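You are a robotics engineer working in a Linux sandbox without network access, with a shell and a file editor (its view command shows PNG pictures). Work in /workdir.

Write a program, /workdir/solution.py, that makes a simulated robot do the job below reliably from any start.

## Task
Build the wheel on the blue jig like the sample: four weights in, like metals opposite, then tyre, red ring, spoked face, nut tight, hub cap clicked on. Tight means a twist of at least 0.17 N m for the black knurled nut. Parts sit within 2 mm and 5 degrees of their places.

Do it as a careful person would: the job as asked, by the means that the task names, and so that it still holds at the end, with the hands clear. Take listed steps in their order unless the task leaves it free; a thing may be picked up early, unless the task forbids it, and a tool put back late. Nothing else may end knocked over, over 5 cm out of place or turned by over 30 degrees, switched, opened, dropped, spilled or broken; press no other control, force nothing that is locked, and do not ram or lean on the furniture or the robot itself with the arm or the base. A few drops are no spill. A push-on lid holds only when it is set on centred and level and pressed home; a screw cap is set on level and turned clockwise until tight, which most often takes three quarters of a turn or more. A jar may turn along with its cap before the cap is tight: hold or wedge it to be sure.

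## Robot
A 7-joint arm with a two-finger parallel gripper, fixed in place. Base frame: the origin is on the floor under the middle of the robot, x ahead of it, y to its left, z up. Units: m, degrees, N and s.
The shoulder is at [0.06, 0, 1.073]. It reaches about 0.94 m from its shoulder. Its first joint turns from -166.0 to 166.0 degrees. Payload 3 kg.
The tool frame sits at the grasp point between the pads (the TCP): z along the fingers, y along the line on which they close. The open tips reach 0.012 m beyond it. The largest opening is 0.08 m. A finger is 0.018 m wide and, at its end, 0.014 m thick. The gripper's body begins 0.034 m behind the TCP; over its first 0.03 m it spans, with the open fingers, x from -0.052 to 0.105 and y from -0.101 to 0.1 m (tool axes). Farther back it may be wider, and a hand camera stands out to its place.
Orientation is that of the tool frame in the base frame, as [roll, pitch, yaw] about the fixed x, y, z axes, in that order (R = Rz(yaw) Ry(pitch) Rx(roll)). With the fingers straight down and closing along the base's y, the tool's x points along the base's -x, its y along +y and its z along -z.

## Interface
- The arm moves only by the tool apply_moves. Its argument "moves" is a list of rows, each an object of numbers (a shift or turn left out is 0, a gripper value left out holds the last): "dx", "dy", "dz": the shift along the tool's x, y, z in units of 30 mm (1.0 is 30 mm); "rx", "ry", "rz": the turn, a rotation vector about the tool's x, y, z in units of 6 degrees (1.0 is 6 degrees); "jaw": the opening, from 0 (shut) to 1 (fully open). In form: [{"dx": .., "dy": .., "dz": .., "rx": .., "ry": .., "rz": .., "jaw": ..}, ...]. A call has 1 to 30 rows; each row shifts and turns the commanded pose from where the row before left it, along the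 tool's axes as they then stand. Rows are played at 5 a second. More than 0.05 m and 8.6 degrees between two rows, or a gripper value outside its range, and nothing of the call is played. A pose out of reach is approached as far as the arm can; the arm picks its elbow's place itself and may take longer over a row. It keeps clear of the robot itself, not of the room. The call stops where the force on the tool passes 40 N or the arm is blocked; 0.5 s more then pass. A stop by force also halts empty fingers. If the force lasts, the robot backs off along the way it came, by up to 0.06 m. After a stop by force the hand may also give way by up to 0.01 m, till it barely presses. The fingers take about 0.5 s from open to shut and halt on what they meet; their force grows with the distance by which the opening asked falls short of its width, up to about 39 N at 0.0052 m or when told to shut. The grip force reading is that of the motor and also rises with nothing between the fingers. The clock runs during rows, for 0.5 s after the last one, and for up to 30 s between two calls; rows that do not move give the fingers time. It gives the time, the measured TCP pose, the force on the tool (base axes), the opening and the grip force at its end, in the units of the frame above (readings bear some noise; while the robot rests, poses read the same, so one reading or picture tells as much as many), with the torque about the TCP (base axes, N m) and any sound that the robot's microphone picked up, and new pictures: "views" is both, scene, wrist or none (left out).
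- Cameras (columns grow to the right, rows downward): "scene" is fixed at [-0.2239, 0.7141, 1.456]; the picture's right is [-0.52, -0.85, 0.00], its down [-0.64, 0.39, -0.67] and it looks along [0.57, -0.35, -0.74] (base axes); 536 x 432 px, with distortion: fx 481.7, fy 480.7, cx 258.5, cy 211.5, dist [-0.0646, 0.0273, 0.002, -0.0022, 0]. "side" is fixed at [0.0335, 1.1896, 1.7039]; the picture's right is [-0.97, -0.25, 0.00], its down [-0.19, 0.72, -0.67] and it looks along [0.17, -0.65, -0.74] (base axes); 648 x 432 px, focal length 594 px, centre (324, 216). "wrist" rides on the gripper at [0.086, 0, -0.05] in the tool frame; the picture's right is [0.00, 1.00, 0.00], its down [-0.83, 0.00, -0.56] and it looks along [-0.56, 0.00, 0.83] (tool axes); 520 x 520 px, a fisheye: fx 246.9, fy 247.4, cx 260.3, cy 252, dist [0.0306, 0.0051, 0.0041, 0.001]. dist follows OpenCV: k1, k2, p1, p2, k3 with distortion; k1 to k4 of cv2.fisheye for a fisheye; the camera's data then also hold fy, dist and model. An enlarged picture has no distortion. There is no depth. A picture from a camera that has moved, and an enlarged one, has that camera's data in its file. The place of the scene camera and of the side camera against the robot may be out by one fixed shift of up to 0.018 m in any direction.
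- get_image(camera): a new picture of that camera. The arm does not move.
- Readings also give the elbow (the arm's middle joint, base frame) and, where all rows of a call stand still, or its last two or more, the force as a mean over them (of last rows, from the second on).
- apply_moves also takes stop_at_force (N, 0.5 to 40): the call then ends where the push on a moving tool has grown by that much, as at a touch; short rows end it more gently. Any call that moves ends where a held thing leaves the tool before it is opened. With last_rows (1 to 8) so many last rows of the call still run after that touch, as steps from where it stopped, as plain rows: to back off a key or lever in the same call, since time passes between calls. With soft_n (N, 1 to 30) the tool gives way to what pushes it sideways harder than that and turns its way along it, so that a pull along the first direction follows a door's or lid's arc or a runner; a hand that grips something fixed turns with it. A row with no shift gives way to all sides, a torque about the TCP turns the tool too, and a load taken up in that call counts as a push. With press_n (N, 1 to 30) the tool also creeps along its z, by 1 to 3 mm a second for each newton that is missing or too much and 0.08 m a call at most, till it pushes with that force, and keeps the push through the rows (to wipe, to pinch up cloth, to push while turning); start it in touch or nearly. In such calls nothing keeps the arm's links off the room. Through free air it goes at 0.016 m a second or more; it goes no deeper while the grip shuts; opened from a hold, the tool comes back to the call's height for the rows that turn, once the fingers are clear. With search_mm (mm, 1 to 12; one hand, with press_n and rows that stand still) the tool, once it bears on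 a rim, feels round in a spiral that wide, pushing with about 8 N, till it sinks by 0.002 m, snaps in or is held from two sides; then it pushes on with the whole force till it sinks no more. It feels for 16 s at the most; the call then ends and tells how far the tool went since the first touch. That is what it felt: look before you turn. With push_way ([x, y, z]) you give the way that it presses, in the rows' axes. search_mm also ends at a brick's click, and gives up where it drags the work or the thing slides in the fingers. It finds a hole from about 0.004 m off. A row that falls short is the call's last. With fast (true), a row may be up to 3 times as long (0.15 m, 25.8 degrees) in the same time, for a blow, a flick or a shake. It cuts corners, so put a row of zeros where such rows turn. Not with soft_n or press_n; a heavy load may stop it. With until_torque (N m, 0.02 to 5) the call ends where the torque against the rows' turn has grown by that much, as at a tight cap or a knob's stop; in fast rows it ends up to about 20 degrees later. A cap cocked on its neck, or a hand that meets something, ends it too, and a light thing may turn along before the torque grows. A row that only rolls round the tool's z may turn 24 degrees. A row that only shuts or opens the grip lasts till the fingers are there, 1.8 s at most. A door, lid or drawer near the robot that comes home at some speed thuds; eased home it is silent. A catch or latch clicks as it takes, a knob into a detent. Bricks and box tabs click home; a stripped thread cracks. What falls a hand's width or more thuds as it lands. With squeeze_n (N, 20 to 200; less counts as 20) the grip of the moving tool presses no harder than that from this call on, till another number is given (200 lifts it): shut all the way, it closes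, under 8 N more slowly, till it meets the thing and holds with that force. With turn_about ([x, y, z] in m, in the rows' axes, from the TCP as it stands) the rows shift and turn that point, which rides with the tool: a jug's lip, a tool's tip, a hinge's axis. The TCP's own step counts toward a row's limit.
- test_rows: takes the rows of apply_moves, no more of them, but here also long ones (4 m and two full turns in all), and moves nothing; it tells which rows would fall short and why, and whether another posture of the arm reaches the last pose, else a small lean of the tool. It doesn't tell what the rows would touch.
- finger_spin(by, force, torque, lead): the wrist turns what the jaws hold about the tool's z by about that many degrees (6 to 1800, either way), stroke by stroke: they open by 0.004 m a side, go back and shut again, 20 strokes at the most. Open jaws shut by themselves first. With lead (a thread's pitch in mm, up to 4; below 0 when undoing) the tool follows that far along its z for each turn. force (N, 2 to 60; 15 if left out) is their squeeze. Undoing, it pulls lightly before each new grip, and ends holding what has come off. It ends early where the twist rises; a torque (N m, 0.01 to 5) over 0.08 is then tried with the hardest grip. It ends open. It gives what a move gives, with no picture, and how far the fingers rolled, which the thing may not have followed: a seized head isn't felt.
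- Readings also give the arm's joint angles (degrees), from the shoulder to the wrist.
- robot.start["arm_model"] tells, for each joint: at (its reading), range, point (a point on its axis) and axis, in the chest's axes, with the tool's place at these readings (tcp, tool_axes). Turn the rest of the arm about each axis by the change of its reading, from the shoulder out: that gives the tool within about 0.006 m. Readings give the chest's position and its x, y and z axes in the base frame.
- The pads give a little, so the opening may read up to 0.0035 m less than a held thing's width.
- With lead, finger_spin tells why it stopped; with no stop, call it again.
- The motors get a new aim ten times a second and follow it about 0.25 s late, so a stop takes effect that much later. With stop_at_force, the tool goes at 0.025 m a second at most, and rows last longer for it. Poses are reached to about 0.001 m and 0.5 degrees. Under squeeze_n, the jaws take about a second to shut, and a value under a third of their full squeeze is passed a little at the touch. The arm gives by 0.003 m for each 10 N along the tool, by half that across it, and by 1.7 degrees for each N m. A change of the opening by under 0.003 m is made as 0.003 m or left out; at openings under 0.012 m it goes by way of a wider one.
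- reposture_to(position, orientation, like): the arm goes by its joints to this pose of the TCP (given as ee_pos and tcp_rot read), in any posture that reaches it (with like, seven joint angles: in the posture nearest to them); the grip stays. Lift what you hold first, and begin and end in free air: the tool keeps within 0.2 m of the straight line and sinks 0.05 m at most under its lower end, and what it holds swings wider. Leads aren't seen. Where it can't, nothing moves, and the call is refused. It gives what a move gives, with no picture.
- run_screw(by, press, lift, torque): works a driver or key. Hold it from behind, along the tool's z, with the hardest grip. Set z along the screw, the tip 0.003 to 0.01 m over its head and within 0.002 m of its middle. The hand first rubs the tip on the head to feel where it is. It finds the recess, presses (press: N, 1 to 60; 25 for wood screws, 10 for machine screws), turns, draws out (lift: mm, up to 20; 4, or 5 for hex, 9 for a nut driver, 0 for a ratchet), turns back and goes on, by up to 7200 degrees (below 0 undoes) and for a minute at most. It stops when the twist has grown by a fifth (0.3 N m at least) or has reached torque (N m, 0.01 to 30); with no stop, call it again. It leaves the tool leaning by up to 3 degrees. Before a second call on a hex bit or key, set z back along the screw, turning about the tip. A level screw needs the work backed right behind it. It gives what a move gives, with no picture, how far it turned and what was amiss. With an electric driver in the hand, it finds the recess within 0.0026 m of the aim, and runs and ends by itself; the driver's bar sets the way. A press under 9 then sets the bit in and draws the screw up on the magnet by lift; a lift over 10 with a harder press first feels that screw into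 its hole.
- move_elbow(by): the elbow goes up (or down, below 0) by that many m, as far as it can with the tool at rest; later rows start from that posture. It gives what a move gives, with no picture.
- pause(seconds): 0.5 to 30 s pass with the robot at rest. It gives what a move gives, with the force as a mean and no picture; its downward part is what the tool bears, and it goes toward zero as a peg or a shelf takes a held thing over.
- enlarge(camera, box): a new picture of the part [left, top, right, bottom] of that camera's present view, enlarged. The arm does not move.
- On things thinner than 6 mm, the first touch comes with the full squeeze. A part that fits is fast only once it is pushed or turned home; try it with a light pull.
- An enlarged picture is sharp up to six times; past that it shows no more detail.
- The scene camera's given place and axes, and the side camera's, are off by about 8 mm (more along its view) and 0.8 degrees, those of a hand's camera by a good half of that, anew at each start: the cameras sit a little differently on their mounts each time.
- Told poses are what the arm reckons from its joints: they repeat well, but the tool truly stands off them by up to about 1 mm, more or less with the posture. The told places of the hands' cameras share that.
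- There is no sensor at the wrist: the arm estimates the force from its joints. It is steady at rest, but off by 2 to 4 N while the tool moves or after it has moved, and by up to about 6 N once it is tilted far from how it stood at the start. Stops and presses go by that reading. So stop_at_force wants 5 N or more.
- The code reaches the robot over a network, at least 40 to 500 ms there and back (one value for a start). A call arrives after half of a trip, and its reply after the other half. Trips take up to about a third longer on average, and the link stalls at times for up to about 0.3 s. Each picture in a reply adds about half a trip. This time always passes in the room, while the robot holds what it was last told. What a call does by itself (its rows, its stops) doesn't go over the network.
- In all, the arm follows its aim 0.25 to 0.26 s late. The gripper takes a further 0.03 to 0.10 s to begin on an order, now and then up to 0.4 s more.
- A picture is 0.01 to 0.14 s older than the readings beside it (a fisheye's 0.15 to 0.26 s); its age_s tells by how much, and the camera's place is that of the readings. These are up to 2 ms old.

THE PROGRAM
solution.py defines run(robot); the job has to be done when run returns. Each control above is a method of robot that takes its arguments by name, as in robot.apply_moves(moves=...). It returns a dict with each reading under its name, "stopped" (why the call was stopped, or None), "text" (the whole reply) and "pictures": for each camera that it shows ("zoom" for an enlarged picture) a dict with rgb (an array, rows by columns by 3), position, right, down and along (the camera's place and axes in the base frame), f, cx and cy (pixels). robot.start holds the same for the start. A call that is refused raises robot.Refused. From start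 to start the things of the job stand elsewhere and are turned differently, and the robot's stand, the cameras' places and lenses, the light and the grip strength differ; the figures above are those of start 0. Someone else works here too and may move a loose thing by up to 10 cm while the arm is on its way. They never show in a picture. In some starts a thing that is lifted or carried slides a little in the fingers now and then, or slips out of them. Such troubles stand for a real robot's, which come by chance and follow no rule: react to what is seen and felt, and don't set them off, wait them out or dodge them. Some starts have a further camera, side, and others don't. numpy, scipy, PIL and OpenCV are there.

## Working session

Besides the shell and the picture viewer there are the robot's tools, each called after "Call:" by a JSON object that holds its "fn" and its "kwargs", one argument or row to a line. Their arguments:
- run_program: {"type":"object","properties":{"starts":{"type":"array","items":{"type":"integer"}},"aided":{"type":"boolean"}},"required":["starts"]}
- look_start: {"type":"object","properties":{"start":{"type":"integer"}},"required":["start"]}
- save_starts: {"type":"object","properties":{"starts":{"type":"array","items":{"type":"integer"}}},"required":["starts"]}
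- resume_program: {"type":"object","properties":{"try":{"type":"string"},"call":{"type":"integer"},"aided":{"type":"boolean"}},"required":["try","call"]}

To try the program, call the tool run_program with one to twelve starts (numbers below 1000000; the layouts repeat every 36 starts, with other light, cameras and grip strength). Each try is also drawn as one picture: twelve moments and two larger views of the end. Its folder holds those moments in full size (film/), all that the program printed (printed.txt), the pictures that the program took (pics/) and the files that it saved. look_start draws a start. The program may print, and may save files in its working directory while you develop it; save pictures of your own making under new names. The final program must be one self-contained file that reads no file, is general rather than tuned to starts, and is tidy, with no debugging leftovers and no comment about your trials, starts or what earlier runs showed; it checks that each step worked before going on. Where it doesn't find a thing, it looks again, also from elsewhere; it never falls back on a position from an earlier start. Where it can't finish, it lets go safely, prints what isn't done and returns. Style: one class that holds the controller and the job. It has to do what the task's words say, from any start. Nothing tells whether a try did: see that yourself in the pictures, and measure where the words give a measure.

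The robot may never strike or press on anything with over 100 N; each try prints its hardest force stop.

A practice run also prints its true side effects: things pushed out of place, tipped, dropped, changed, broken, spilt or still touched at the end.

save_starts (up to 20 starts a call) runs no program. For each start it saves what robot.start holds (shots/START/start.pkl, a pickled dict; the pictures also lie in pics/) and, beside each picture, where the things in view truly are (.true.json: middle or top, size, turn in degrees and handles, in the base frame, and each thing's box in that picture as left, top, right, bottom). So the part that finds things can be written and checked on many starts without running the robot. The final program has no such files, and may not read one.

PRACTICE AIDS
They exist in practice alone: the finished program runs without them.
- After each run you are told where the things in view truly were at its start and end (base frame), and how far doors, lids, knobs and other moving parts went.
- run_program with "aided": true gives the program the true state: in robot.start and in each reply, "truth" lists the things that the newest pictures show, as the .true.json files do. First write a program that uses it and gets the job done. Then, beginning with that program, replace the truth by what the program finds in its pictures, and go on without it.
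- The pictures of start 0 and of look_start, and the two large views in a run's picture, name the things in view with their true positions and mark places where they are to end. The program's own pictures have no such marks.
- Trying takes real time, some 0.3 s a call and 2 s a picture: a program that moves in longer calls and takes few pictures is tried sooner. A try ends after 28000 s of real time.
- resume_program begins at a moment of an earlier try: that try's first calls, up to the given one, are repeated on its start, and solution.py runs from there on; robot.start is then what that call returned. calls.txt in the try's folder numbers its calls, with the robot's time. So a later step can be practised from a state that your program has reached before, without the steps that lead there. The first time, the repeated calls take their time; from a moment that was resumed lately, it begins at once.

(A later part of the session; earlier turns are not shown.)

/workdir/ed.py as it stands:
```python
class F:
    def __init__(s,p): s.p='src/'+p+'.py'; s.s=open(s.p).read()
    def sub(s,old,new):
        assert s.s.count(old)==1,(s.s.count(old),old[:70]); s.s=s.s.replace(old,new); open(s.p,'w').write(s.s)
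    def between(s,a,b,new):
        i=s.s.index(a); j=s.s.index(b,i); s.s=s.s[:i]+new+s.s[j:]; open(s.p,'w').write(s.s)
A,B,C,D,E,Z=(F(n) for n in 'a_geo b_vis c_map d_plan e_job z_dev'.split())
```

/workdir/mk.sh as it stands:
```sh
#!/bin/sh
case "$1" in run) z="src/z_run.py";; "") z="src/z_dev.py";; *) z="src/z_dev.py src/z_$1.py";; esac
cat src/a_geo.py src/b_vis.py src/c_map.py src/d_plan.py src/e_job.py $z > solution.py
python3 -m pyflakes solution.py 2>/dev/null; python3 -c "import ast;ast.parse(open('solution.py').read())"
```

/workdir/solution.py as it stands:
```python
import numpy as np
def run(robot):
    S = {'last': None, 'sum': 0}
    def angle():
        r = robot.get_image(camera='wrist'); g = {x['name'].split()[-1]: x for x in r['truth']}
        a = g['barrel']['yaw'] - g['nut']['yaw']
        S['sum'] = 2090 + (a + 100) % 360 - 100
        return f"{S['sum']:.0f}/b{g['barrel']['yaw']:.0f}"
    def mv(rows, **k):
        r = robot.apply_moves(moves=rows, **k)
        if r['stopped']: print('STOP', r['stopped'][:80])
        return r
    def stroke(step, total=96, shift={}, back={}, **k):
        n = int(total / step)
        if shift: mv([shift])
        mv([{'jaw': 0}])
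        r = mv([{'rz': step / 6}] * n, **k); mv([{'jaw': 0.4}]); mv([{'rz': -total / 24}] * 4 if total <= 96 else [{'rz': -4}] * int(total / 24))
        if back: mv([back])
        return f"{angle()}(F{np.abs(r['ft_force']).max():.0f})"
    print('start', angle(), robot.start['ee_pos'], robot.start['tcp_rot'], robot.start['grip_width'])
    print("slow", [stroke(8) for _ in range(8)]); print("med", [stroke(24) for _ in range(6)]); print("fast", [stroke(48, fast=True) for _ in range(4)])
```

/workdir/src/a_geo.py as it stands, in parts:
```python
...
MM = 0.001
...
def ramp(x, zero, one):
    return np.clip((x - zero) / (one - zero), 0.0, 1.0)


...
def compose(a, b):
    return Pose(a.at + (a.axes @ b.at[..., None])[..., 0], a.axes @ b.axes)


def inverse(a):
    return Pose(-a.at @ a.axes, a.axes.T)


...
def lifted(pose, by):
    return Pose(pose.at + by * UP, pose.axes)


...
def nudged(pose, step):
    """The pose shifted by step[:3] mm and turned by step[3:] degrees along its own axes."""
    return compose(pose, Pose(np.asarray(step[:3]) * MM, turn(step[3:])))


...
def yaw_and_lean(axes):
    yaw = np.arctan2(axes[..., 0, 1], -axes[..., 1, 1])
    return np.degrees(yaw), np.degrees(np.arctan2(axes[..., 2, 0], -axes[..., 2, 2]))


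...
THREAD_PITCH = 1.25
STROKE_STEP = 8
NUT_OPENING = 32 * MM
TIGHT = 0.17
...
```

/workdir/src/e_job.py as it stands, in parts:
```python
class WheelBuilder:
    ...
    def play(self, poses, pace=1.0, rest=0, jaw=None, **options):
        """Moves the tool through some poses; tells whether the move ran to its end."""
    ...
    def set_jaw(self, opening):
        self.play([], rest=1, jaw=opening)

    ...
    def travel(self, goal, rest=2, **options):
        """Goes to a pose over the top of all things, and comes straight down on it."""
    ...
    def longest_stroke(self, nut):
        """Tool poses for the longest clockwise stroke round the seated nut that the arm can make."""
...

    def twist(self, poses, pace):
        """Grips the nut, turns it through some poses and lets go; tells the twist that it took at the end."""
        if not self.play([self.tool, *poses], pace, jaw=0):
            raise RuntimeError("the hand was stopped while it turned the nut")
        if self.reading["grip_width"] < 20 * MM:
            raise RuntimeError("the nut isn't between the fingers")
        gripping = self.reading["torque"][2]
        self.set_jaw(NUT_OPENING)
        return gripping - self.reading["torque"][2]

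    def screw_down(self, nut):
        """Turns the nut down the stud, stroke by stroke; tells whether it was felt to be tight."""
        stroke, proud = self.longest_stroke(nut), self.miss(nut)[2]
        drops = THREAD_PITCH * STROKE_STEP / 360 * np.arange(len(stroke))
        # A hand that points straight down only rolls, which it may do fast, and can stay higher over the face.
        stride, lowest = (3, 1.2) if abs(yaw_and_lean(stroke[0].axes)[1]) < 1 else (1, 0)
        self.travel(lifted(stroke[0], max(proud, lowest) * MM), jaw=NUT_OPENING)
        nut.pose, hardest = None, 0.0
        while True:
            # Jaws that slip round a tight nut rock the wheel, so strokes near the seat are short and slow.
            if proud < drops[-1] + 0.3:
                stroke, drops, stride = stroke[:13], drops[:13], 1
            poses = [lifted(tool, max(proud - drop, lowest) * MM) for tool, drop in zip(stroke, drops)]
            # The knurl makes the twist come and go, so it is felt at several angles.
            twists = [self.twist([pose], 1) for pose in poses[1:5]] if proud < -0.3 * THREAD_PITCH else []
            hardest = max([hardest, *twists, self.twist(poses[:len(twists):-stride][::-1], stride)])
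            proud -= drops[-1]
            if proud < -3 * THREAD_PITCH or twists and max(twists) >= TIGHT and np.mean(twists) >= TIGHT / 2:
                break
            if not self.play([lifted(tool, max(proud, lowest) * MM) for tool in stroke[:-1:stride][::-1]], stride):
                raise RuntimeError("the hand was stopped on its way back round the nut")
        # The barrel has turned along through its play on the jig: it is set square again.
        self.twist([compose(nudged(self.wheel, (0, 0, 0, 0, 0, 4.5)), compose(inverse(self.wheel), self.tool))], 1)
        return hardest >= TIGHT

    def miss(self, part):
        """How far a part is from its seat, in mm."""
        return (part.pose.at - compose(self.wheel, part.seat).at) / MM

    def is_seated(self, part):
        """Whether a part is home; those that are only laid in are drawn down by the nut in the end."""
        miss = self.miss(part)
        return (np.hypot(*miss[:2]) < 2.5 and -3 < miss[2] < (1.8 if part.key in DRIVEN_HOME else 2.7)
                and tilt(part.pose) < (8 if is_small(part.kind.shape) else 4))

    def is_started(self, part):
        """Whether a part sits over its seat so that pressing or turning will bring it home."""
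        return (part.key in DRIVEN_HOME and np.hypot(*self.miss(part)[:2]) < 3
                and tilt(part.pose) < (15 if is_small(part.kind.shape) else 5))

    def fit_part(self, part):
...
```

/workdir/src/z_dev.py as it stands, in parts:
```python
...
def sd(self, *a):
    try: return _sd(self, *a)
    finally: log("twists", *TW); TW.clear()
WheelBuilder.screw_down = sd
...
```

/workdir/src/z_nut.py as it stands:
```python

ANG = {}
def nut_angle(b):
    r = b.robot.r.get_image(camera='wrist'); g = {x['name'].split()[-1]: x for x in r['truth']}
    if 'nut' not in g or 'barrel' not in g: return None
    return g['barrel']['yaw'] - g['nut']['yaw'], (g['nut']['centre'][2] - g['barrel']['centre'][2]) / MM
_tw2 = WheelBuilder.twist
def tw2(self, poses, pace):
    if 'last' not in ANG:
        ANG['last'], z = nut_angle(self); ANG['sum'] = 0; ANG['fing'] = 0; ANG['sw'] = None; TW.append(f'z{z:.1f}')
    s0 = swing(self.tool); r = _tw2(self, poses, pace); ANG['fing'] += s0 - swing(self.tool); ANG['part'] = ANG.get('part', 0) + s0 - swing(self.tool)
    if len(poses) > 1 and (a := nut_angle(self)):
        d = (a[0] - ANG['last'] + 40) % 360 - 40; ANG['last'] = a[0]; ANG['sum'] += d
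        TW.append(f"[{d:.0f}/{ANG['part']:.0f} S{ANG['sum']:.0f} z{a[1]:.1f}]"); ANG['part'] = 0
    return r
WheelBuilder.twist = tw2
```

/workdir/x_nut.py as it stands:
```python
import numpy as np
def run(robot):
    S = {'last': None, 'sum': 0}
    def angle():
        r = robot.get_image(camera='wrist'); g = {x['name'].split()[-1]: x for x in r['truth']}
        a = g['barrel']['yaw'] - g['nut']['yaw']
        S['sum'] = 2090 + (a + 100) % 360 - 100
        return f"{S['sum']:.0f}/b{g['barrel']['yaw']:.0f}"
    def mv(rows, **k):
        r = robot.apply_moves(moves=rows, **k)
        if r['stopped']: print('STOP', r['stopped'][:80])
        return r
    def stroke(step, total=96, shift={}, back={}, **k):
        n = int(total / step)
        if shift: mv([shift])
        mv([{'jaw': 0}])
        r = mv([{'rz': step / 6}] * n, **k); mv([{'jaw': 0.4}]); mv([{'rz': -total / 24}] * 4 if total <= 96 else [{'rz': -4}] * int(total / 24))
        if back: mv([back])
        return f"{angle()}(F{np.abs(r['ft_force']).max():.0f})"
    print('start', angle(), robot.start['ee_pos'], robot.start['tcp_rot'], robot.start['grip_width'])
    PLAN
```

Call:
{"fn": "resume_program", "kwargs": {
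  "try": "058_start184",
  "call": 273,
  "aided": true
}}

```text
start 184: the program crashed; ended at 487 s after 73 calls; force stops 0; side effects: rim nut is still touched; picture: runs/060_start184/film.png
truly, at the start (base frame, m): brass wheel weight middle [0.075, 0.557, 0.763], turned 88.0 degrees; brass wheel weight middle [0.074, 0.677, 0.763], turned 148.0 degrees; steel wheel weight middle [0.09, 0.636, 0.763], turned -91.0 degrees; steel wheel weight middle [0.162, 0.665, 0.763], turned -160.0 degrees; knobbly crawler tyre middle [0.282, 0.552, 0.768], turned -35.0 degrees; red bead ring middle [0.111, 0.495, 0.754], turned -74.0 degrees; spoked wheel face middle [0.163, 0.608, 0.754], turned 0.0 degrees; black knurled nut middle [0.392, 0.463, 0.757], turned -76.0 degrees; yellow hub cap middle [0.393, 0.724, 0.755], turned -176.0 degrees
truly, at the end (base frame, m): brass wheel weight middle [0.379, 0.621, 0.794], turned 63.0 degrees; brass wheel weight middle [0.411, 0.619, 0.794], turned 98.0 degrees; steel wheel weight middle [0.394, 0.604, 0.794], turned 153.0 degrees; steel wheel weight middle [0.397, 0.635, 0.794], turned 91.0 degrees; knobbly crawler tyre middle [0.396, 0.62, 0.794], turned -43.0 degrees; red bead ring middle [0.396, 0.619, 0.812], turned -101.0 degrees; spoked wheel face middle [0.395, 0.62, 0.816], turned -26.0 degrees; black knurled nut middle [0.395, 0.62, 0.828], turned -118.0 degrees; yellow hub cap middle [0.393, 0.724, 0.755], turned -176.0 degrees; grey rim barrel middle [0.395, 0.62, 0.799], turned -5.0 degrees; wooden weight block middle [0.257, 0.658, 0.756], turned 0.0 degrees; finished sample wheel middle [0.56, 0.67, 0.788], turned 0.0 degrees; sample sign middle [0.56, 0.575, 0.763], turned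 0.0 degrees; steel parts dish middle [0.28, 0.785, 0.771], turned 0.0 degrees; parts scale tare button middle [0.555, 0.784, 0.769], slid to -0.0 (shut 0.0, open 0.002); parts scale middle [0.5, 0.87, 0.759], turned 0.0 degrees
truly, parts that move: middle amber parts case right latch turns from 0 (shut) to 90 (open) degrees: -0 at the start, -0 to -0 on the way, -0 at the end; parts scale tare button slides from 0 (shut) to 2 (open) mm: -0 at the start, -0 to -0 on the way, -0 at the end
start 2186/b-5 [0.3957, 0.6198, 0.836] [179.6, 0.0, 72.3] 0.0317
slow ['2190/b-5(F2)', '2191/b-5(F1)', '2192/b-5(F1)', '2193/b-5(F1)', '2193/b-5(F1)', '2194/b-5(F1)', '2195/b-5(F1)', '2195/b-5(F1)']
med ['2197/b-5(F0)', '2198/b-5(F2)', '2199/b-5(F2)', '2201/b-5(F1)', '2203/b-5(F1)', '2203/b-5(F0)']
Traceback (most recent call last):
  File "solution.py", line 21, in run
    print("slow", [stroke(8) for _ in range(8)]); print("med", [stroke(24) for _ in range(6)]); print("fast", [stroke(48, fast=True) for _ in range(4)])
                                                                                                               ~~~~~~^^^^^^^^^^^^^^^
  File "solution.py", line 17, in stroke
    r = mv([{'rz': step / 6}] * n, **k); mv([{'jaw': 0.4}]); mv([{'rz': -total / 24}] * 4 if total <= 96 else [{'rz': -4}] * int(total / 24))
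  File "solution.py", line 10, in mv
    r = robot.apply_moves(moves=rows, **k)
Refused: row 1 steps farther than a row can; nothing moved
```

```bash
cd /workdir && sed 's/PLAN/print("long", [stroke(24, 264) for _ in range(12)])/' x_nut.py > solution.py
```

```text
(no output)
```

Call:
{"fn": "resume_program", "kwargs": {
  "try": "058_start184",
  "call": 273,
  "aided": true
}}

```text
start 184: the program ran to its end; ended at 497 s after 61 calls; force stops 0; side effects: none; picture: runs/061_start184/film.png
truly, at the start (base frame, m): brass wheel weight middle [0.075, 0.557, 0.763], turned 88.0 degrees; brass wheel weight middle [0.074, 0.677, 0.763], turned 148.0 degrees; steel wheel weight middle [0.09, 0.636, 0.763], turned -91.0 degrees; steel wheel weight middle [0.162, 0.665, 0.763], turned -160.0 degrees; knobbly crawler tyre middle [0.282, 0.552, 0.768], turned -35.0 degrees; red bead ring middle [0.111, 0.495, 0.754], turned -74.0 degrees; spoked wheel face middle [0.163, 0.608, 0.754], turned 0.0 degrees; black knurled nut middle [0.392, 0.463, 0.757], turned -76.0 degrees; yellow hub cap middle [0.393, 0.724, 0.755], turned -176.0 degrees
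truly, at the end (base frame, m): brass wheel weight middle [0.379, 0.621, 0.794], turned 78.0 degrees; knobbly crawler tyre middle [0.396, 0.62, 0.794], turned -44.0 degrees; red bead ring middle [0.395, 0.619, 0.812], turned -102.0 degrees; spoked wheel face middle [0.395, 0.62, 0.816], turned -26.0 degrees; black knurled nut middle [0.395, 0.62, 0.827], turned -133.0 degrees; yellow hub cap middle [0.393, 0.724, 0.755], turned -176.0 degrees; grey rim barrel middle [0.395, 0.62, 0.799], turned -5.0 degrees; wooden weight block middle [0.257, 0.658, 0.756], turned 0.0 degrees; finished sample wheel middle [0.56, 0.67, 0.788], turned 0.0 degrees; sample sign middle [0.56, 0.575, 0.763], turned 0.0 degrees; steel parts dish middle [0.28, 0.785, 0.771], turned 0.0 degrees; parts scale tare button middle [0.555, 0.784, 0.769], slid to -0.0 (shut 0.0, open 0.002); parts scale middle [0.5, 0.87, 0.759], turned 0.0 degrees; fresh cell middle [0.098, 0.75, 0.759], turned 0.0 degrees; fresh cell middle [0.079, 0.75, 0.759], turned 0.0 degrees; cell tray middle [0.07, 0.75, 0.759], turned 0.0 degrees
truly, parts that move: parts scale tare button slides from 0 (shut) to 2 (open) mm: -0 at the start, -0 to -0 on the way, -0 at the end
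start 2186/b-5 [0.3957, 0.6198, 0.836] [179.6, 0.0, 72.3] 0.0317
long ['2196/b-5(F2)', '2200/b-5(F2)', '2203/b-5(F1)', '2207/b-5(F3)', '2209/b-4(F1)', '2211/b-5(F2)', '2213/b-5(F2)', '2214/b-5(F2)', '2215/b-5(F1)', '2216/b-5(F4)', '2217/b-5(F2)', '2218/b-5(F2)']
```

```bash
cd /workdir && sed 's/PLAN/[print("x", x, [stroke(8, 64, {"dx": x \/ 30}, {"dx": -x \/ 30}, turn_about=[-x \/ 1000, 0, 0]) for _ in range(1)]) for x in (0, 0, 6, -6, 9, -9, 11, -11, 13, -13)]/; s/mv(\[{.rz.: -total \/ 24}\] \* 4 if total <= 96 else \[{.rz.: -4}\] \* int(total \/ 24))/mv([{"rz": -step \/ 6}] * n, **k)/' x_nut.py > solution.py; grep -n "rz" solution.py
```

```text
17:        r = mv([{'rz': step / 6}] * n, **k); mv([{'jaw': 0.4}]); mv([{"rz": -step / 6}] * n, **k)
```

Call:
{"fn": "resume_program", "kwargs": {
  "try": "058_start184",
  "call": 273,
  "aided": true
}}

```text
start 184: the program ran to its end; ended at 485 s after 71 calls; force stops 0; side effects: none; picture: runs/062_start184/film.png
truly, at the start (base frame, m): brass wheel weight middle [0.075, 0.557, 0.763], turned 88.0 degrees; brass wheel weight middle [0.074, 0.677, 0.763], turned 148.0 degrees; steel wheel weight middle [0.09, 0.636, 0.763], turned -91.0 degrees; steel wheel weight middle [0.162, 0.665, 0.763], turned -160.0 degrees; knobbly crawler tyre middle [0.282, 0.552, 0.768], turned -35.0 degrees; red bead ring middle [0.111, 0.495, 0.754], turned -74.0 degrees; spoked wheel face middle [0.163, 0.608, 0.754], turned 0.0 degrees; black knurled nut middle [0.392, 0.463, 0.757], turned -76.0 degrees; yellow hub cap middle [0.393, 0.724, 0.755], turned -176.0 degrees
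truly, at the end (base frame, m): brass wheel weight middle [0.411, 0.62, 0.794], turned 111.0 degrees; knobbly crawler tyre middle [0.396, 0.62, 0.794], turned -39.0 degrees; red bead ring middle [0.396, 0.62, 0.812], turned -97.0 degrees; spoked wheel face middle [0.396, 0.62, 0.816], turned -20.0 degrees; black knurled nut middle [0.395, 0.62, 0.827], turned -109.0 degrees; yellow hub cap middle [0.393, 0.724, 0.755], turned -176.0 degrees; grey rim barrel middle [0.395, 0.62, 0.799], turned -1.0 degrees; wooden weight block middle [0.257, 0.658, 0.756], turned 0.0 degrees; finished sample wheel middle [0.56, 0.67, 0.788], turned 0.0 degrees; sample sign middle [0.56, 0.575, 0.763], turned 0.0 degrees; steel parts dish middle [0.28, 0.785, 0.771], turned 0.0 degrees; parts scale tare button middle [0.555, 0.784, 0.769], slid to -0.0 (shut 0.0, open 0.002); parts scale middle [0.5, 0.87, 0.759], turned 0.0 degrees; fresh cell middle [0.098, 0.75, 0.759], turned 0.0 degrees; fresh cell middle [0.079, 0.75, 0.759], turned 0.0 degrees; cell tray middle [0.07, 0.75, 0.759], turned 0.0 degrees
truly, parts that move: parts scale tare button slides from 0 (shut) to 2 (open) mm: -0 at the start, -0 to -0 on the way, -0 at the end
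start 2186/b-5 [0.3957, 0.6198, 0.836] [179.6, 0.0, 72.3] 0.0317
x 0 ['2190/b-5(F2)']
x 0 ['2191/b-5(F2)']
x 6 ['2194/b-4(F3)']
x -6 ['2197/b-4(F4)']
STOP stopped in row 6: the held thing left the tool; the commanded pose is now the me
x 9 ['2197/b-1(F2)']
STOP stopped in row 8: the held thing left the tool; the commanded pose is now the me
x -9 ['2199/b-2(F0)']
x 11 ['2198/b-2(F4)']
STOP stopped in row 5: the held thing left the tool; the commanded pose is now the me
x -11 ['2198/b-1(F1)']
x 13 ['2198/b-1(F2)']
x -13 ['2198/b-1(F1)']
```

```bash
cd /workdir && cat > t.py <<'EOF'
from ed import *
E.between('    def screw_down(self, nut):', '    def miss(self, part):', '''    def screw_down(self, nut):
        """Turns the nut down the stud, stroke by stroke; tells whether it was felt to be tight."""
        stroke, proud, drop = self.longest_stroke(nut), self.miss(nut)[2], THREAD_PITCH * STROKE_STEP / 360
        long, short, twists = len(stroke) - 1, min(len(stroke) - 1, 12), []
        # A hand that points straight down only rolls, which it may do fast, and can stay higher over the face.
        quick, lowest = (3, 1.2) if abs(yaw_and_lean(stroke[0].axes)[1]) < 1 else (1, 0)

        def along(steps, sinking=0.0):
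            return [lifted(stroke[step], max(proud - step * sinking, lowest) * MM) for step in range(steps + 1)]

        def wind(steps, pace, felt=0):
            nonlocal proud
            poses = along(steps, drop)
            twists.extend(self.twist([pose]) for pose in poses[1:felt + 1])
            self.twist(poses[:felt:-pace][::-1], pace)
            proud -= steps * drop
            if not self.play(along(steps)[:-1:pace][::-1], pace):
                raise RuntimeError("the hand was stopped on its way back round the nut")

        self.travel(*along(0), jaw=NUT_OPENING)
        self.set_jaw(0)
        nut.pose, weakness = None, ramp(self.reading["grip_force"], 34, 22)
        while proud > long * drop + 0.3:
            wind(long, quick)
        # Strong jaws that slip round a tight nut rock the wheel, so strokes near the seat are short and slow.
        while proud > -0.3 * THREAD_PITCH:
            wind(short, 1)
        # The knurl makes the twist come and go, so it is felt at several angles.
        while proud > -3 * THREAD_PITCH:
            wind(short, 1, felt=4)
            if max(twists[-4:]) >= TIGHT and np.mean(twists[-4:]) >= TIGHT / 2:
                break
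        # Weak jaws get the nut well past that only as they rattle over the knurl.
        for _ in range(round(weakness * 5 * 360 / STROKE_STEP / long)):
            wind(long, quick)
        # The barrel has turned along through its play on the jig: it is set square again.
        self.play(along(1)[1:])
        self.twist([compose(nudged(self.wheel, (0, 0, 0, 0, 0, 4.5)), compose(inverse(self.wheel), self.tool))])
        return max(twists) >= TIGHT

''')
E.sub('def twist(self, poses, pace):','def twist(self, poses, pace=1):')
EOF
python3 t.py; sed -i 's/def tw2(self, poses, pace):/def tw2(self, poses, pace=1):/' src/z_nut.py; sh mk.sh nut
```

```text
(no output)
```

Call:
{"fn": "run_program", "kwargs": {
  "starts": [171,183,167,143],
  "aided": true
}}

```text
start 171: the program ran to its end; ended at 846 s after 547 calls; force stops 0; side effects: none; picture: runs/063_start171/film.png
truly, at the start (base frame, m): brass wheel weight middle [0.312, 0.684, 0.763], turned 133.0 degrees; brass wheel weight middle [0.346, 0.623, 0.763], turned -21.0 degrees; steel wheel weight middle [0.381, 0.709, 0.763], turned 151.0 degrees; steel wheel weight middle [0.458, 0.758, 0.767], turned 0.0 degrees; knobbly crawler tyre middle [0.421, 0.629, 0.768], turned 5.0 degrees; red bead ring middle [0.273, 0.574, 0.754], turned -64.0 degrees; spoked wheel face middle [0.288, 0.749, 0.754], turned 60.0 degrees; black knurled nut middle [0.235, 0.68, 0.757], turned -94.0 degrees; yellow hub cap middle [0.374, 0.542, 0.755], turned -100.0 degrees
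truly, at the end (base frame, m): brass wheel weight middle [0.529, 0.72, 0.794], turned 130.0 degrees; brass wheel weight middle [0.561, 0.72, 0.794], turned 6.0 degrees; steel wheel weight middle [0.545, 0.704, 0.794], turned -65.0 degrees; steel wheel weight middle [0.546, 0.736, 0.794], turned 47.0 degrees; knobbly crawler tyre middle [0.544, 0.72, 0.794], turned 23.0 degrees; red bead ring middle [0.544, 0.72, 0.812], turned -21.0 degrees; spoked wheel face middle [0.545, 0.72, 0.816], turned 116.0 degrees; black knurled nut middle [0.545, 0.72, 0.827], turned -109.0 degrees; yellow hub cap middle [0.545, 0.72, 0.836], turned -45.0 degrees; grey rim barrel middle [0.545, 0.72, 0.799], turned 0.0 degrees; wooden weight block middle [0.408, 0.757, 0.756], turned -1.0 degrees; sample sign middle [0.71, 0.675, 0.763], turned 0.0 degrees; finished sample wheel middle [0.71, 0.77, 0.788], turned 0.0 degrees; steel parts dish middle [0.43, 0.885, 0.771], turned 0.0 degrees; parts scale tare button middle [0.705, 0.884, 0.769], slid to -0.0 (shut 0.0, open 0.002); parts scale middle [0.65, 0.97, 0.759], turned 0.0 degrees
truly, parts that move: brake knob turns from -120 (shut) to 120 (open) degrees: -0 at the start, -0 to -0 on the way, -0 at the end; steering rate knob turns from -120 (shut) to 120 (open) degrees: -0 at the start, -0 to -0 on the way, -0 at the end; throttle rate knob turns from -120 (shut) to 120 (open) degrees: -0 at the start, -0 to -0 on the way, -0 at the end; steering trim knob turns from -120 (shut) to 120 (open) degrees: -0 at the start, -0 to -0 on the way, -0 at the end; throttle trim knob turns from -120 (shut) to 120 (open) degrees: -0 at the start, -0 to -0 on the way, -0 at the end; parts scale tare button slides from 0 (shut) to 2 (open)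 mm: -0 at the start, -0 to -0 on the way, -0 at the end
Trying again: the steel weight slipped out of the fingers
The wheel is built.

start 183: the program ran to its end; ended at 540 s after 379 calls; force stops 0; side effects: none; picture: runs/063_start183/film.png
truly, at the start (base frame, m): brass wheel weight middle [0.213, 0.805, 0.763], turned 95.0 degrees; brass wheel weight middle [0.174, 0.676, 0.763], turned 172.0 degrees; steel wheel weight middle [0.312, 0.485, 0.763], turned 60.0 degrees; steel wheel weight middle [0.146, 0.583, 0.763], turned 63.0 degrees; knobbly crawler tyre middle [0.325, 0.584, 0.768], turned -4.0 degrees; red bead ring middle [0.218, 0.549, 0.754], turned 19.0 degrees; spoked wheel face middle [0.076, 0.602, 0.754], turned 109.0 degrees; black knurled nut middle [0.233, 0.624, 0.757], turned 157.0 degrees; yellow hub cap middle [0.61, 0.543, 0.755], turned 55.0 degrees; transmitter middle [-0.22, 0.855, 0.846], turned -31.0 degrees
truly, at the end (base frame, m): brass wheel weight middle [0.461, 0.67, 0.794], turned 54.0 degrees; brass wheel weight middle [0.43, 0.67, 0.794], turned 156.0 degrees; steel wheel weight middle [0.445, 0.686, 0.794], turned -27.0 degrees; steel wheel weight middle [0.445, 0.654, 0.794], turned 24.0 degrees; knobbly crawler tyre middle [0.446, 0.67, 0.794], turned -8.0 degrees; red bead ring middle [0.446, 0.67, 0.812], turned 7.0 degrees; spoked wheel face middle [0.445, 0.67, 0.816], turned 75.0 degrees; black knurled nut middle [0.445, 0.67, 0.827], turned 85.0 degrees; yellow hub cap middle [0.445, 0.67, 0.836], turned 68.0 degrees; grey rim barrel middle [0.445, 0.67, 0.799], turned 0.0 degrees; wooden weight block middle [0.307, 0.708, 0.756], turned 0.0 degrees; sample sign middle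 [0.61, 0.625, 0.763], turned 0.0 degrees; finished sample wheel middle [0.61, 0.72, 0.788], turned 0.0 degrees; steel parts dish middle [0.33, 0.835, 0.771], turned 0.0 degrees; parts scale tare button middle [0.605, 0.834, 0.769], slid to -0.0 (shut 0.0, open 0.002); parts scale middle [0.55, 0.92, 0.759], turned 0.0 degrees
truly, parts that move: brake knob turns from -120 (shut) to 120 (open) degrees: -0 at the start, -0 to -0 on the way, -0 at the end; throttle rate knob turns from -120 (shut) to 120 (open) degrees: -0 at the start, -0 to -0 on the way, -0 at the end; parts scale tare button slides from 0 (shut) to 2 (open) mm: -0 at the start, -0 to -0 on the way, -0 at the end; card flap turns from -15 (shut) to 120 (open) degrees: -0 at the start, -0 to -0 on the way, -0 at the end
Trying again: the steel weight slipped out of the fingers
The wheel is built.

start 167: the program ran to its end; ended at 515 s after 351 calls; force stops 0; side effects: none; picture: runs/063_start167/film.png
truly, at the start (base frame, m): brass wheel weight middle [0.128, 0.605, 0.763], turned 108.0 degrees; brass wheel weight middle [0.298, 0.664, 0.763], turned -63.0 degrees; steel wheel weight middle [0.332, 0.512, 0.763], turned 73.0 degrees; steel wheel weight middle [0.299, 0.49, 0.763], turned 143.0 degrees; knobbly crawler tyre middle [0.317, 0.585, 0.768], turned 0.0 degrees; red bead ring middle [0.161, 0.493, 0.754], turned 180.0 degrees; spoked wheel face middle [0.214, 0.586, 0.754], turned 0.0 degrees; black knurled nut middle [0.454, 0.583, 0.757], turned 172.0 degrees; yellow hub cap middle [0.421, 0.507, 0.755], turned 154.0 degrees
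truly, at the end (base frame, m): brass wheel weight middle [0.429, 0.671, 0.794], turned 85.0 degrees; brass wheel weight middle [0.461, 0.67, 0.794], turned -109.0 degrees; steel wheel weight middle [0.446, 0.686, 0.794], turned -70.0 degrees; steel wheel weight middle [0.445, 0.654, 0.794], turned 47.0 degrees; knobbly crawler tyre middle [0.445, 0.67, 0.794], turned -12.0 degrees; red bead ring middle [0.445, 0.67, 0.812], turned 160.0 degrees; spoked wheel face middle [0.445, 0.67, 0.816], turned -22.0 degrees; black knurled nut middle [0.445, 0.67, 0.827], turned 56.0 degrees; yellow hub cap middle [0.445, 0.67, 0.836], turned 162.0 degrees; grey rim barrel middle [0.445, 0.67, 0.799], turned -2.0 degrees; wooden weight block middle [0.307, 0.708, 0.756], turned 0.0 degrees; sample sign middle [0.61, 0.625, 0.763], turned 0.0 degrees; finished sample wheel middle [0.61, 0.72, 0.788], turned 0.0 degrees; steel parts dish middle [0.33, 0.835, 0.771], turned 0.0 degrees; parts scale tare button middle [0.605, 0.834, 0.769], slid to -0.0 (shut 0.0, open 0.002); parts scale middle [0.55, 0.92, 0.759], turned 0.0 degrees
truly, parts that move: brake knob turns from -120 (shut) to 120 (open) degrees: -0 at the start, -0 to -0 on the way, -0 at the end; throttle rate knob turns from -120 (shut) to 120 (open) degrees: -0 at the start, -0 to -0 on the way, -0 at the end; steering rate knob turns from -120 (shut) to 120 (open) degrees: -0 at the start, -0 to -0 on the way, -0 at the end; parts scale tare button slides from 0 (shut) to 2 (open) mm: -0 at the start, -0 to -0 on the way, -0 at the end
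The wheel is built.

start 143: the program ran to its end; ended at 589 s after 321 calls; force stops 0; side effects: none; picture: runs/063_start143/film.png
truly, at the start (base frame, m): brass wheel weight middle [0.604, 0.37, 0.763], turned -11.0 degrees; brass wheel weight middle [0.576, 0.274, 0.763], turned -47.0 degrees; steel wheel weight middle [0.62, 0.249, 0.763], turned 116.0 degrees; steel wheel weight middle [0.516, 0.317, 0.763], turned 82.0 degrees; knobbly crawler tyre middle [0.57, 0.164, 0.768], turned -32.0 degrees; red bead ring middle [0.4, 0.307, 0.754], turned 86.0 degrees; spoked wheel face middle [0.507, 0.41, 0.754], turned -134.0 degrees; black knurled nut middle [0.612, 0.079, 0.757], turned 67.0 degrees; yellow hub cap middle [0.505, 0.232, 0.755], turned 32.0 degrees; brake knob middle [0.383, 0.7, 0.909], turned to -0.0 degrees (shut -120.0, open 120.0); steering rate knob middle [0.378, 0.721, 0.919], turned to -0.0 degrees (shut -120.0, open 120.0); throttle rate knob middle [0.397, 0.726, 0.919], turned to -0.0 degrees (shut -120.0, open 120.0); steering trim knob middle [0.373, 0.744, 0.929], turned to -0.0 degrees (shut -120.0, open 120.0); throttle trim knob middle [0.391, 0.748, 0.929], turned to -0.0 degrees (shut -120.0, open 120.0); fresh cell middle [0.56, 0.501, 0.759], turned -45.0 degrees; fresh cell middle [0.573, 0.488, 0.759], turned -45.0 degrees
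truly, at the end (base frame, m): brass wheel weight middle [0.706, 0.171, 0.794], turned -24.0 degrees; brass wheel weight middle [0.73, 0.148, 0.794], turned -59.0 degrees; steel wheel weight middle [0.729, 0.171, 0.794], turned 36.0 degrees; steel wheel weight middle [0.706, 0.148, 0.794], turned -26.0 degrees; knobbly crawler tyre middle [0.718, 0.16, 0.794], turned -20.0 degrees; red bead ring middle [0.718, 0.16, 0.812], turned 83.0 degrees; spoked wheel face middle [0.718, 0.16, 0.816], turned -120.0 degrees; black knurled nut middle [0.718, 0.159, 0.827], turned -34.0 degrees; yellow hub cap middle [0.718, 0.159, 0.836], turned 14.0 degrees; grey rim barrel middle [0.718, 0.159, 0.799], turned -45.0 degrees; wooden weight block middle [0.647, 0.284, 0.756], turned -45.0 degrees; sample sign middle [0.803, 0.011, 0.763], turned -45.0 degrees; finished sample wheel middle [0.87, 0.078, 0.788], turned -45.0 degrees; steel parts dish middle [0.753, 0.357, 0.771], turned -45.0 degrees; parts scale tare button middle [0.947, 0.162, 0.769], slid to -0.0 (shut 0.0, open 0.002); parts scale middle [0.969, 0.262, 0.759], turned -45.0 degrees
truly, parts that move: brake knob turns from -120 (shut) to 120 (open) degrees: -0 at the start, -0 to -0 on the way, -0 at the end; steering rate knob turns from -120 (shut) to 120 (open) degrees: -0 at the start, -0 to -0 on the way, -0 at the end; throttle rate knob turns from -120 (shut) to 120 (open) degrees: -0 at the start, -0 to -0 on the way, -0 at the end; steering trim knob turns from -120 (shut) to 120 (open) degrees: -0 at the start, -0 to -0 on the way, -0 at the end; throttle trim knob turns from -120 (shut) to 120 (open) degrees: -0 at the start, -0 to -0 on the way, -0 at the end; top amber parts case right latch turns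 from 0 (shut) to 90 (open) degrees: -0 at the start, -0 to -0 on the way, -0 at the end; middle amber parts case right latch turns from 0 (shut) to 90 (open) degrees: -0 at the start, -0 to -0 on the way, -0 at the end; parts scale tare button slides from 0 (shut) to 2 (open) mm: -0 at the start, -0 to -0 on the way, -0 at the end
The wheel is built.
```

```bash
cd /workdir && for f in runs/063_start*/log.txt; do echo $f; sed -n '/> screw_down/,/FOUND nut/p' $f | sed -E 's/^twists.* S20[0-9][0-9] z[0-9.]*\]/twists/; s/ z[0-9.]+\]/]/g' | cut -c1-700; grep snap $f | cut -c60-160; done
```

```text
runs/063_start143/log.txt
411s c235 > screw_down nut
stroke 36 lean 0 swings 370 90
   screw_down  -> True
twists 0| [96/96 S2106] 12| [90/97 S2196] 14 3 23 14 23| [31/96 S2227] -2
      fit 90 q=0.64 n=496 d [ 0.   0.5 -0.2] [0. 0. 5.]
      fit 91 q=0.70 n=529 d [ 0.7 -0.2 -0.2] [-0.  0. -5.]
      fit 92 q=0.52 n=266 d [ 0.7 -0.6  0.2] [ 0.3  0.4 -0. ]
      fit 93 q=0.47 n=220 d [0.  0.  0.3] [-0.5 -0.5  0. ]
FOUND nut [ 0.1 -0.7  0. ] t0.5 f93 TRUE [-1.4 -0.2 61. ] t0 err [ 1.5 -0.6  0.4]
-9.3, -1.4, 22.5] T [-0.37, 0.07, 0.22] w 0.0189 39.7  ['heard: snap']  snap
runs/063_start167/log.txt
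323s c237 > screw_down nut
stroke 36 lean 0 swings 372 92
   screw_down  -> True
twists 9| [94/97 S2143] 12| [55/96 S2198] 10 12 14 12 12| [3/96 S2201] 11 -4 20 12 11| [1/96 S2202] 10| [5/281 S2207] 14| [4/281 S2211] 1| [3/281 S2214] 19| [3/281 S2217] 0
      fit 94 q=0.68 n=503 d [ 0.2 -0.3  0.1] [ 0.  0. -0.]
      fit 95 q=0.65 n=577 d [ 0.4 -0.4 -0.4] [ 0.  0. -5.]
      fit 96 q=0.52 n=265 d [-0.   0.1  0.5] [ 0.3 -0.  -0. ]
      fit 97 q=0.43 n=219 d [-0.5  0.2  0.2] [-0.1  0.3 -0. ]
FOUND nut [-0.4  0.3  0. ] t0.3 f97 TRUE [-0.6 -0.8 61.4] t0 err [ 0.2  1.  -0.1]
-3.7, -7.8, 15.4] T [-0.19, 0.18, -0.1] w 0.0186 25.6  ['heard: snap']  snap
runs/063_start171/log.txt
387s c273 > screw_down nut
stroke 10 lean -30 swings 216 144
   screw_down  -> True
twists 6| [68/72 S2143] 5| [44/72 S2187] 16| [12/72 S2199] 14 2 27 19 13| [1/72 S2200] 9| [2/73 S2202] 23| [0/73 S2202] 12| [1/72 S2203] 12| [1/72 S2204] 2| [1/73 S2205] 9| [2/72 S2207] 8| [1/72 S2208] 11| [0/72 S2208] 17| [1/72 S2209] 15| [1/72 S2210] 11| [0/72 S2210] 12| [1/72 S2211] 24| [1/73 S2212] 14| [2/72 S2214] 17| [0/72 S2214] 16| [0/72 S2214] 28| [2/72 S2216] -10| [1/72 S2217] 33| [0/72 S2217] 10| [0/73 S2217] 14| [1/73 S2218] 12| [0/72 S2218] 8| [1/72 S2219] 16| [0/72 S2219] 15| [1/72 S2220] 2
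      fit 102 q=0.56 n=496 d [-0.1 -0.5 -0.2] [-0. -0. -5.]
      fit 103 q=0.59 n=545 d [-0.3 -0.5 -0.3] [ 0. -0.  5.]
      fit 104 q=0.52 n=266 d [ 0.7  0.1 -0.2] [0.4 0.  0. ]
      fit 105 q=0.46 n=215 d [0.3 0.3 0.6] [ 2.1 -0.8  0. ]
FOUND nut [ 0.8 -0.1 -0.1] t0.4 f105 TRUE [-0.4  0.2 60.4] t0 err [ 1.1 -0.4  0.9]
-1.8, -2.6, 17.9] T [-0.13, 0.14, 0.07] w 0.019 20.9  ['heard: snap']  snap
runs/063_start183/log.txt
339s c257 > screw_down nut
stroke 36 lean 0 swings 372 92
   screw_down  -> True
twists 15| [95/96 S2143] 10| [42/96 S2185] 3 19 7 -6 5| [6/96 S2191] 1 22 11 7 8| [1/96 S2192] 10| [6/280 S2198] -4| [7/281 S2205] 13| [5/281 S2210] 13| [3/281 S2213] 16| [1/281 S2214] 21| [1/281 S2215] 3
      fit 93 q=0.54 n=468 d [-0.3  0.3 -0.1] [-0. -0. -5.]
      fit 94 q=0.56 n=548 d [-0.   0.1 -0. ] [ 0. -0.  0.]
      fit 95 q=0.51 n=265 d [-0.4  0.5 -0.2] [ 0.1  0.4 -0. ]
      fit 96 q=0.40 n=218 d [ 0.  -0.   0.4] [-0.1  0.3 -0. ]
FOUND nut [-0.4  0.5 -0.1] t0.4 f96 TRUE [ 0.3 -0.4 60.8] t0 err [-0.6  0.9  0.5]
-2.3, -4.0, 16.6] T [-0.22, -0.05, 0.07] w 0.019 19.7  ['heard: snap']  snap
```

```bash
cd /workdir && sed -i 's/log("twists", \*TW)/log("twists", *TW[-24:])/' src/z_dev.py && sh mk.sh
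```

```text
(no output)
```

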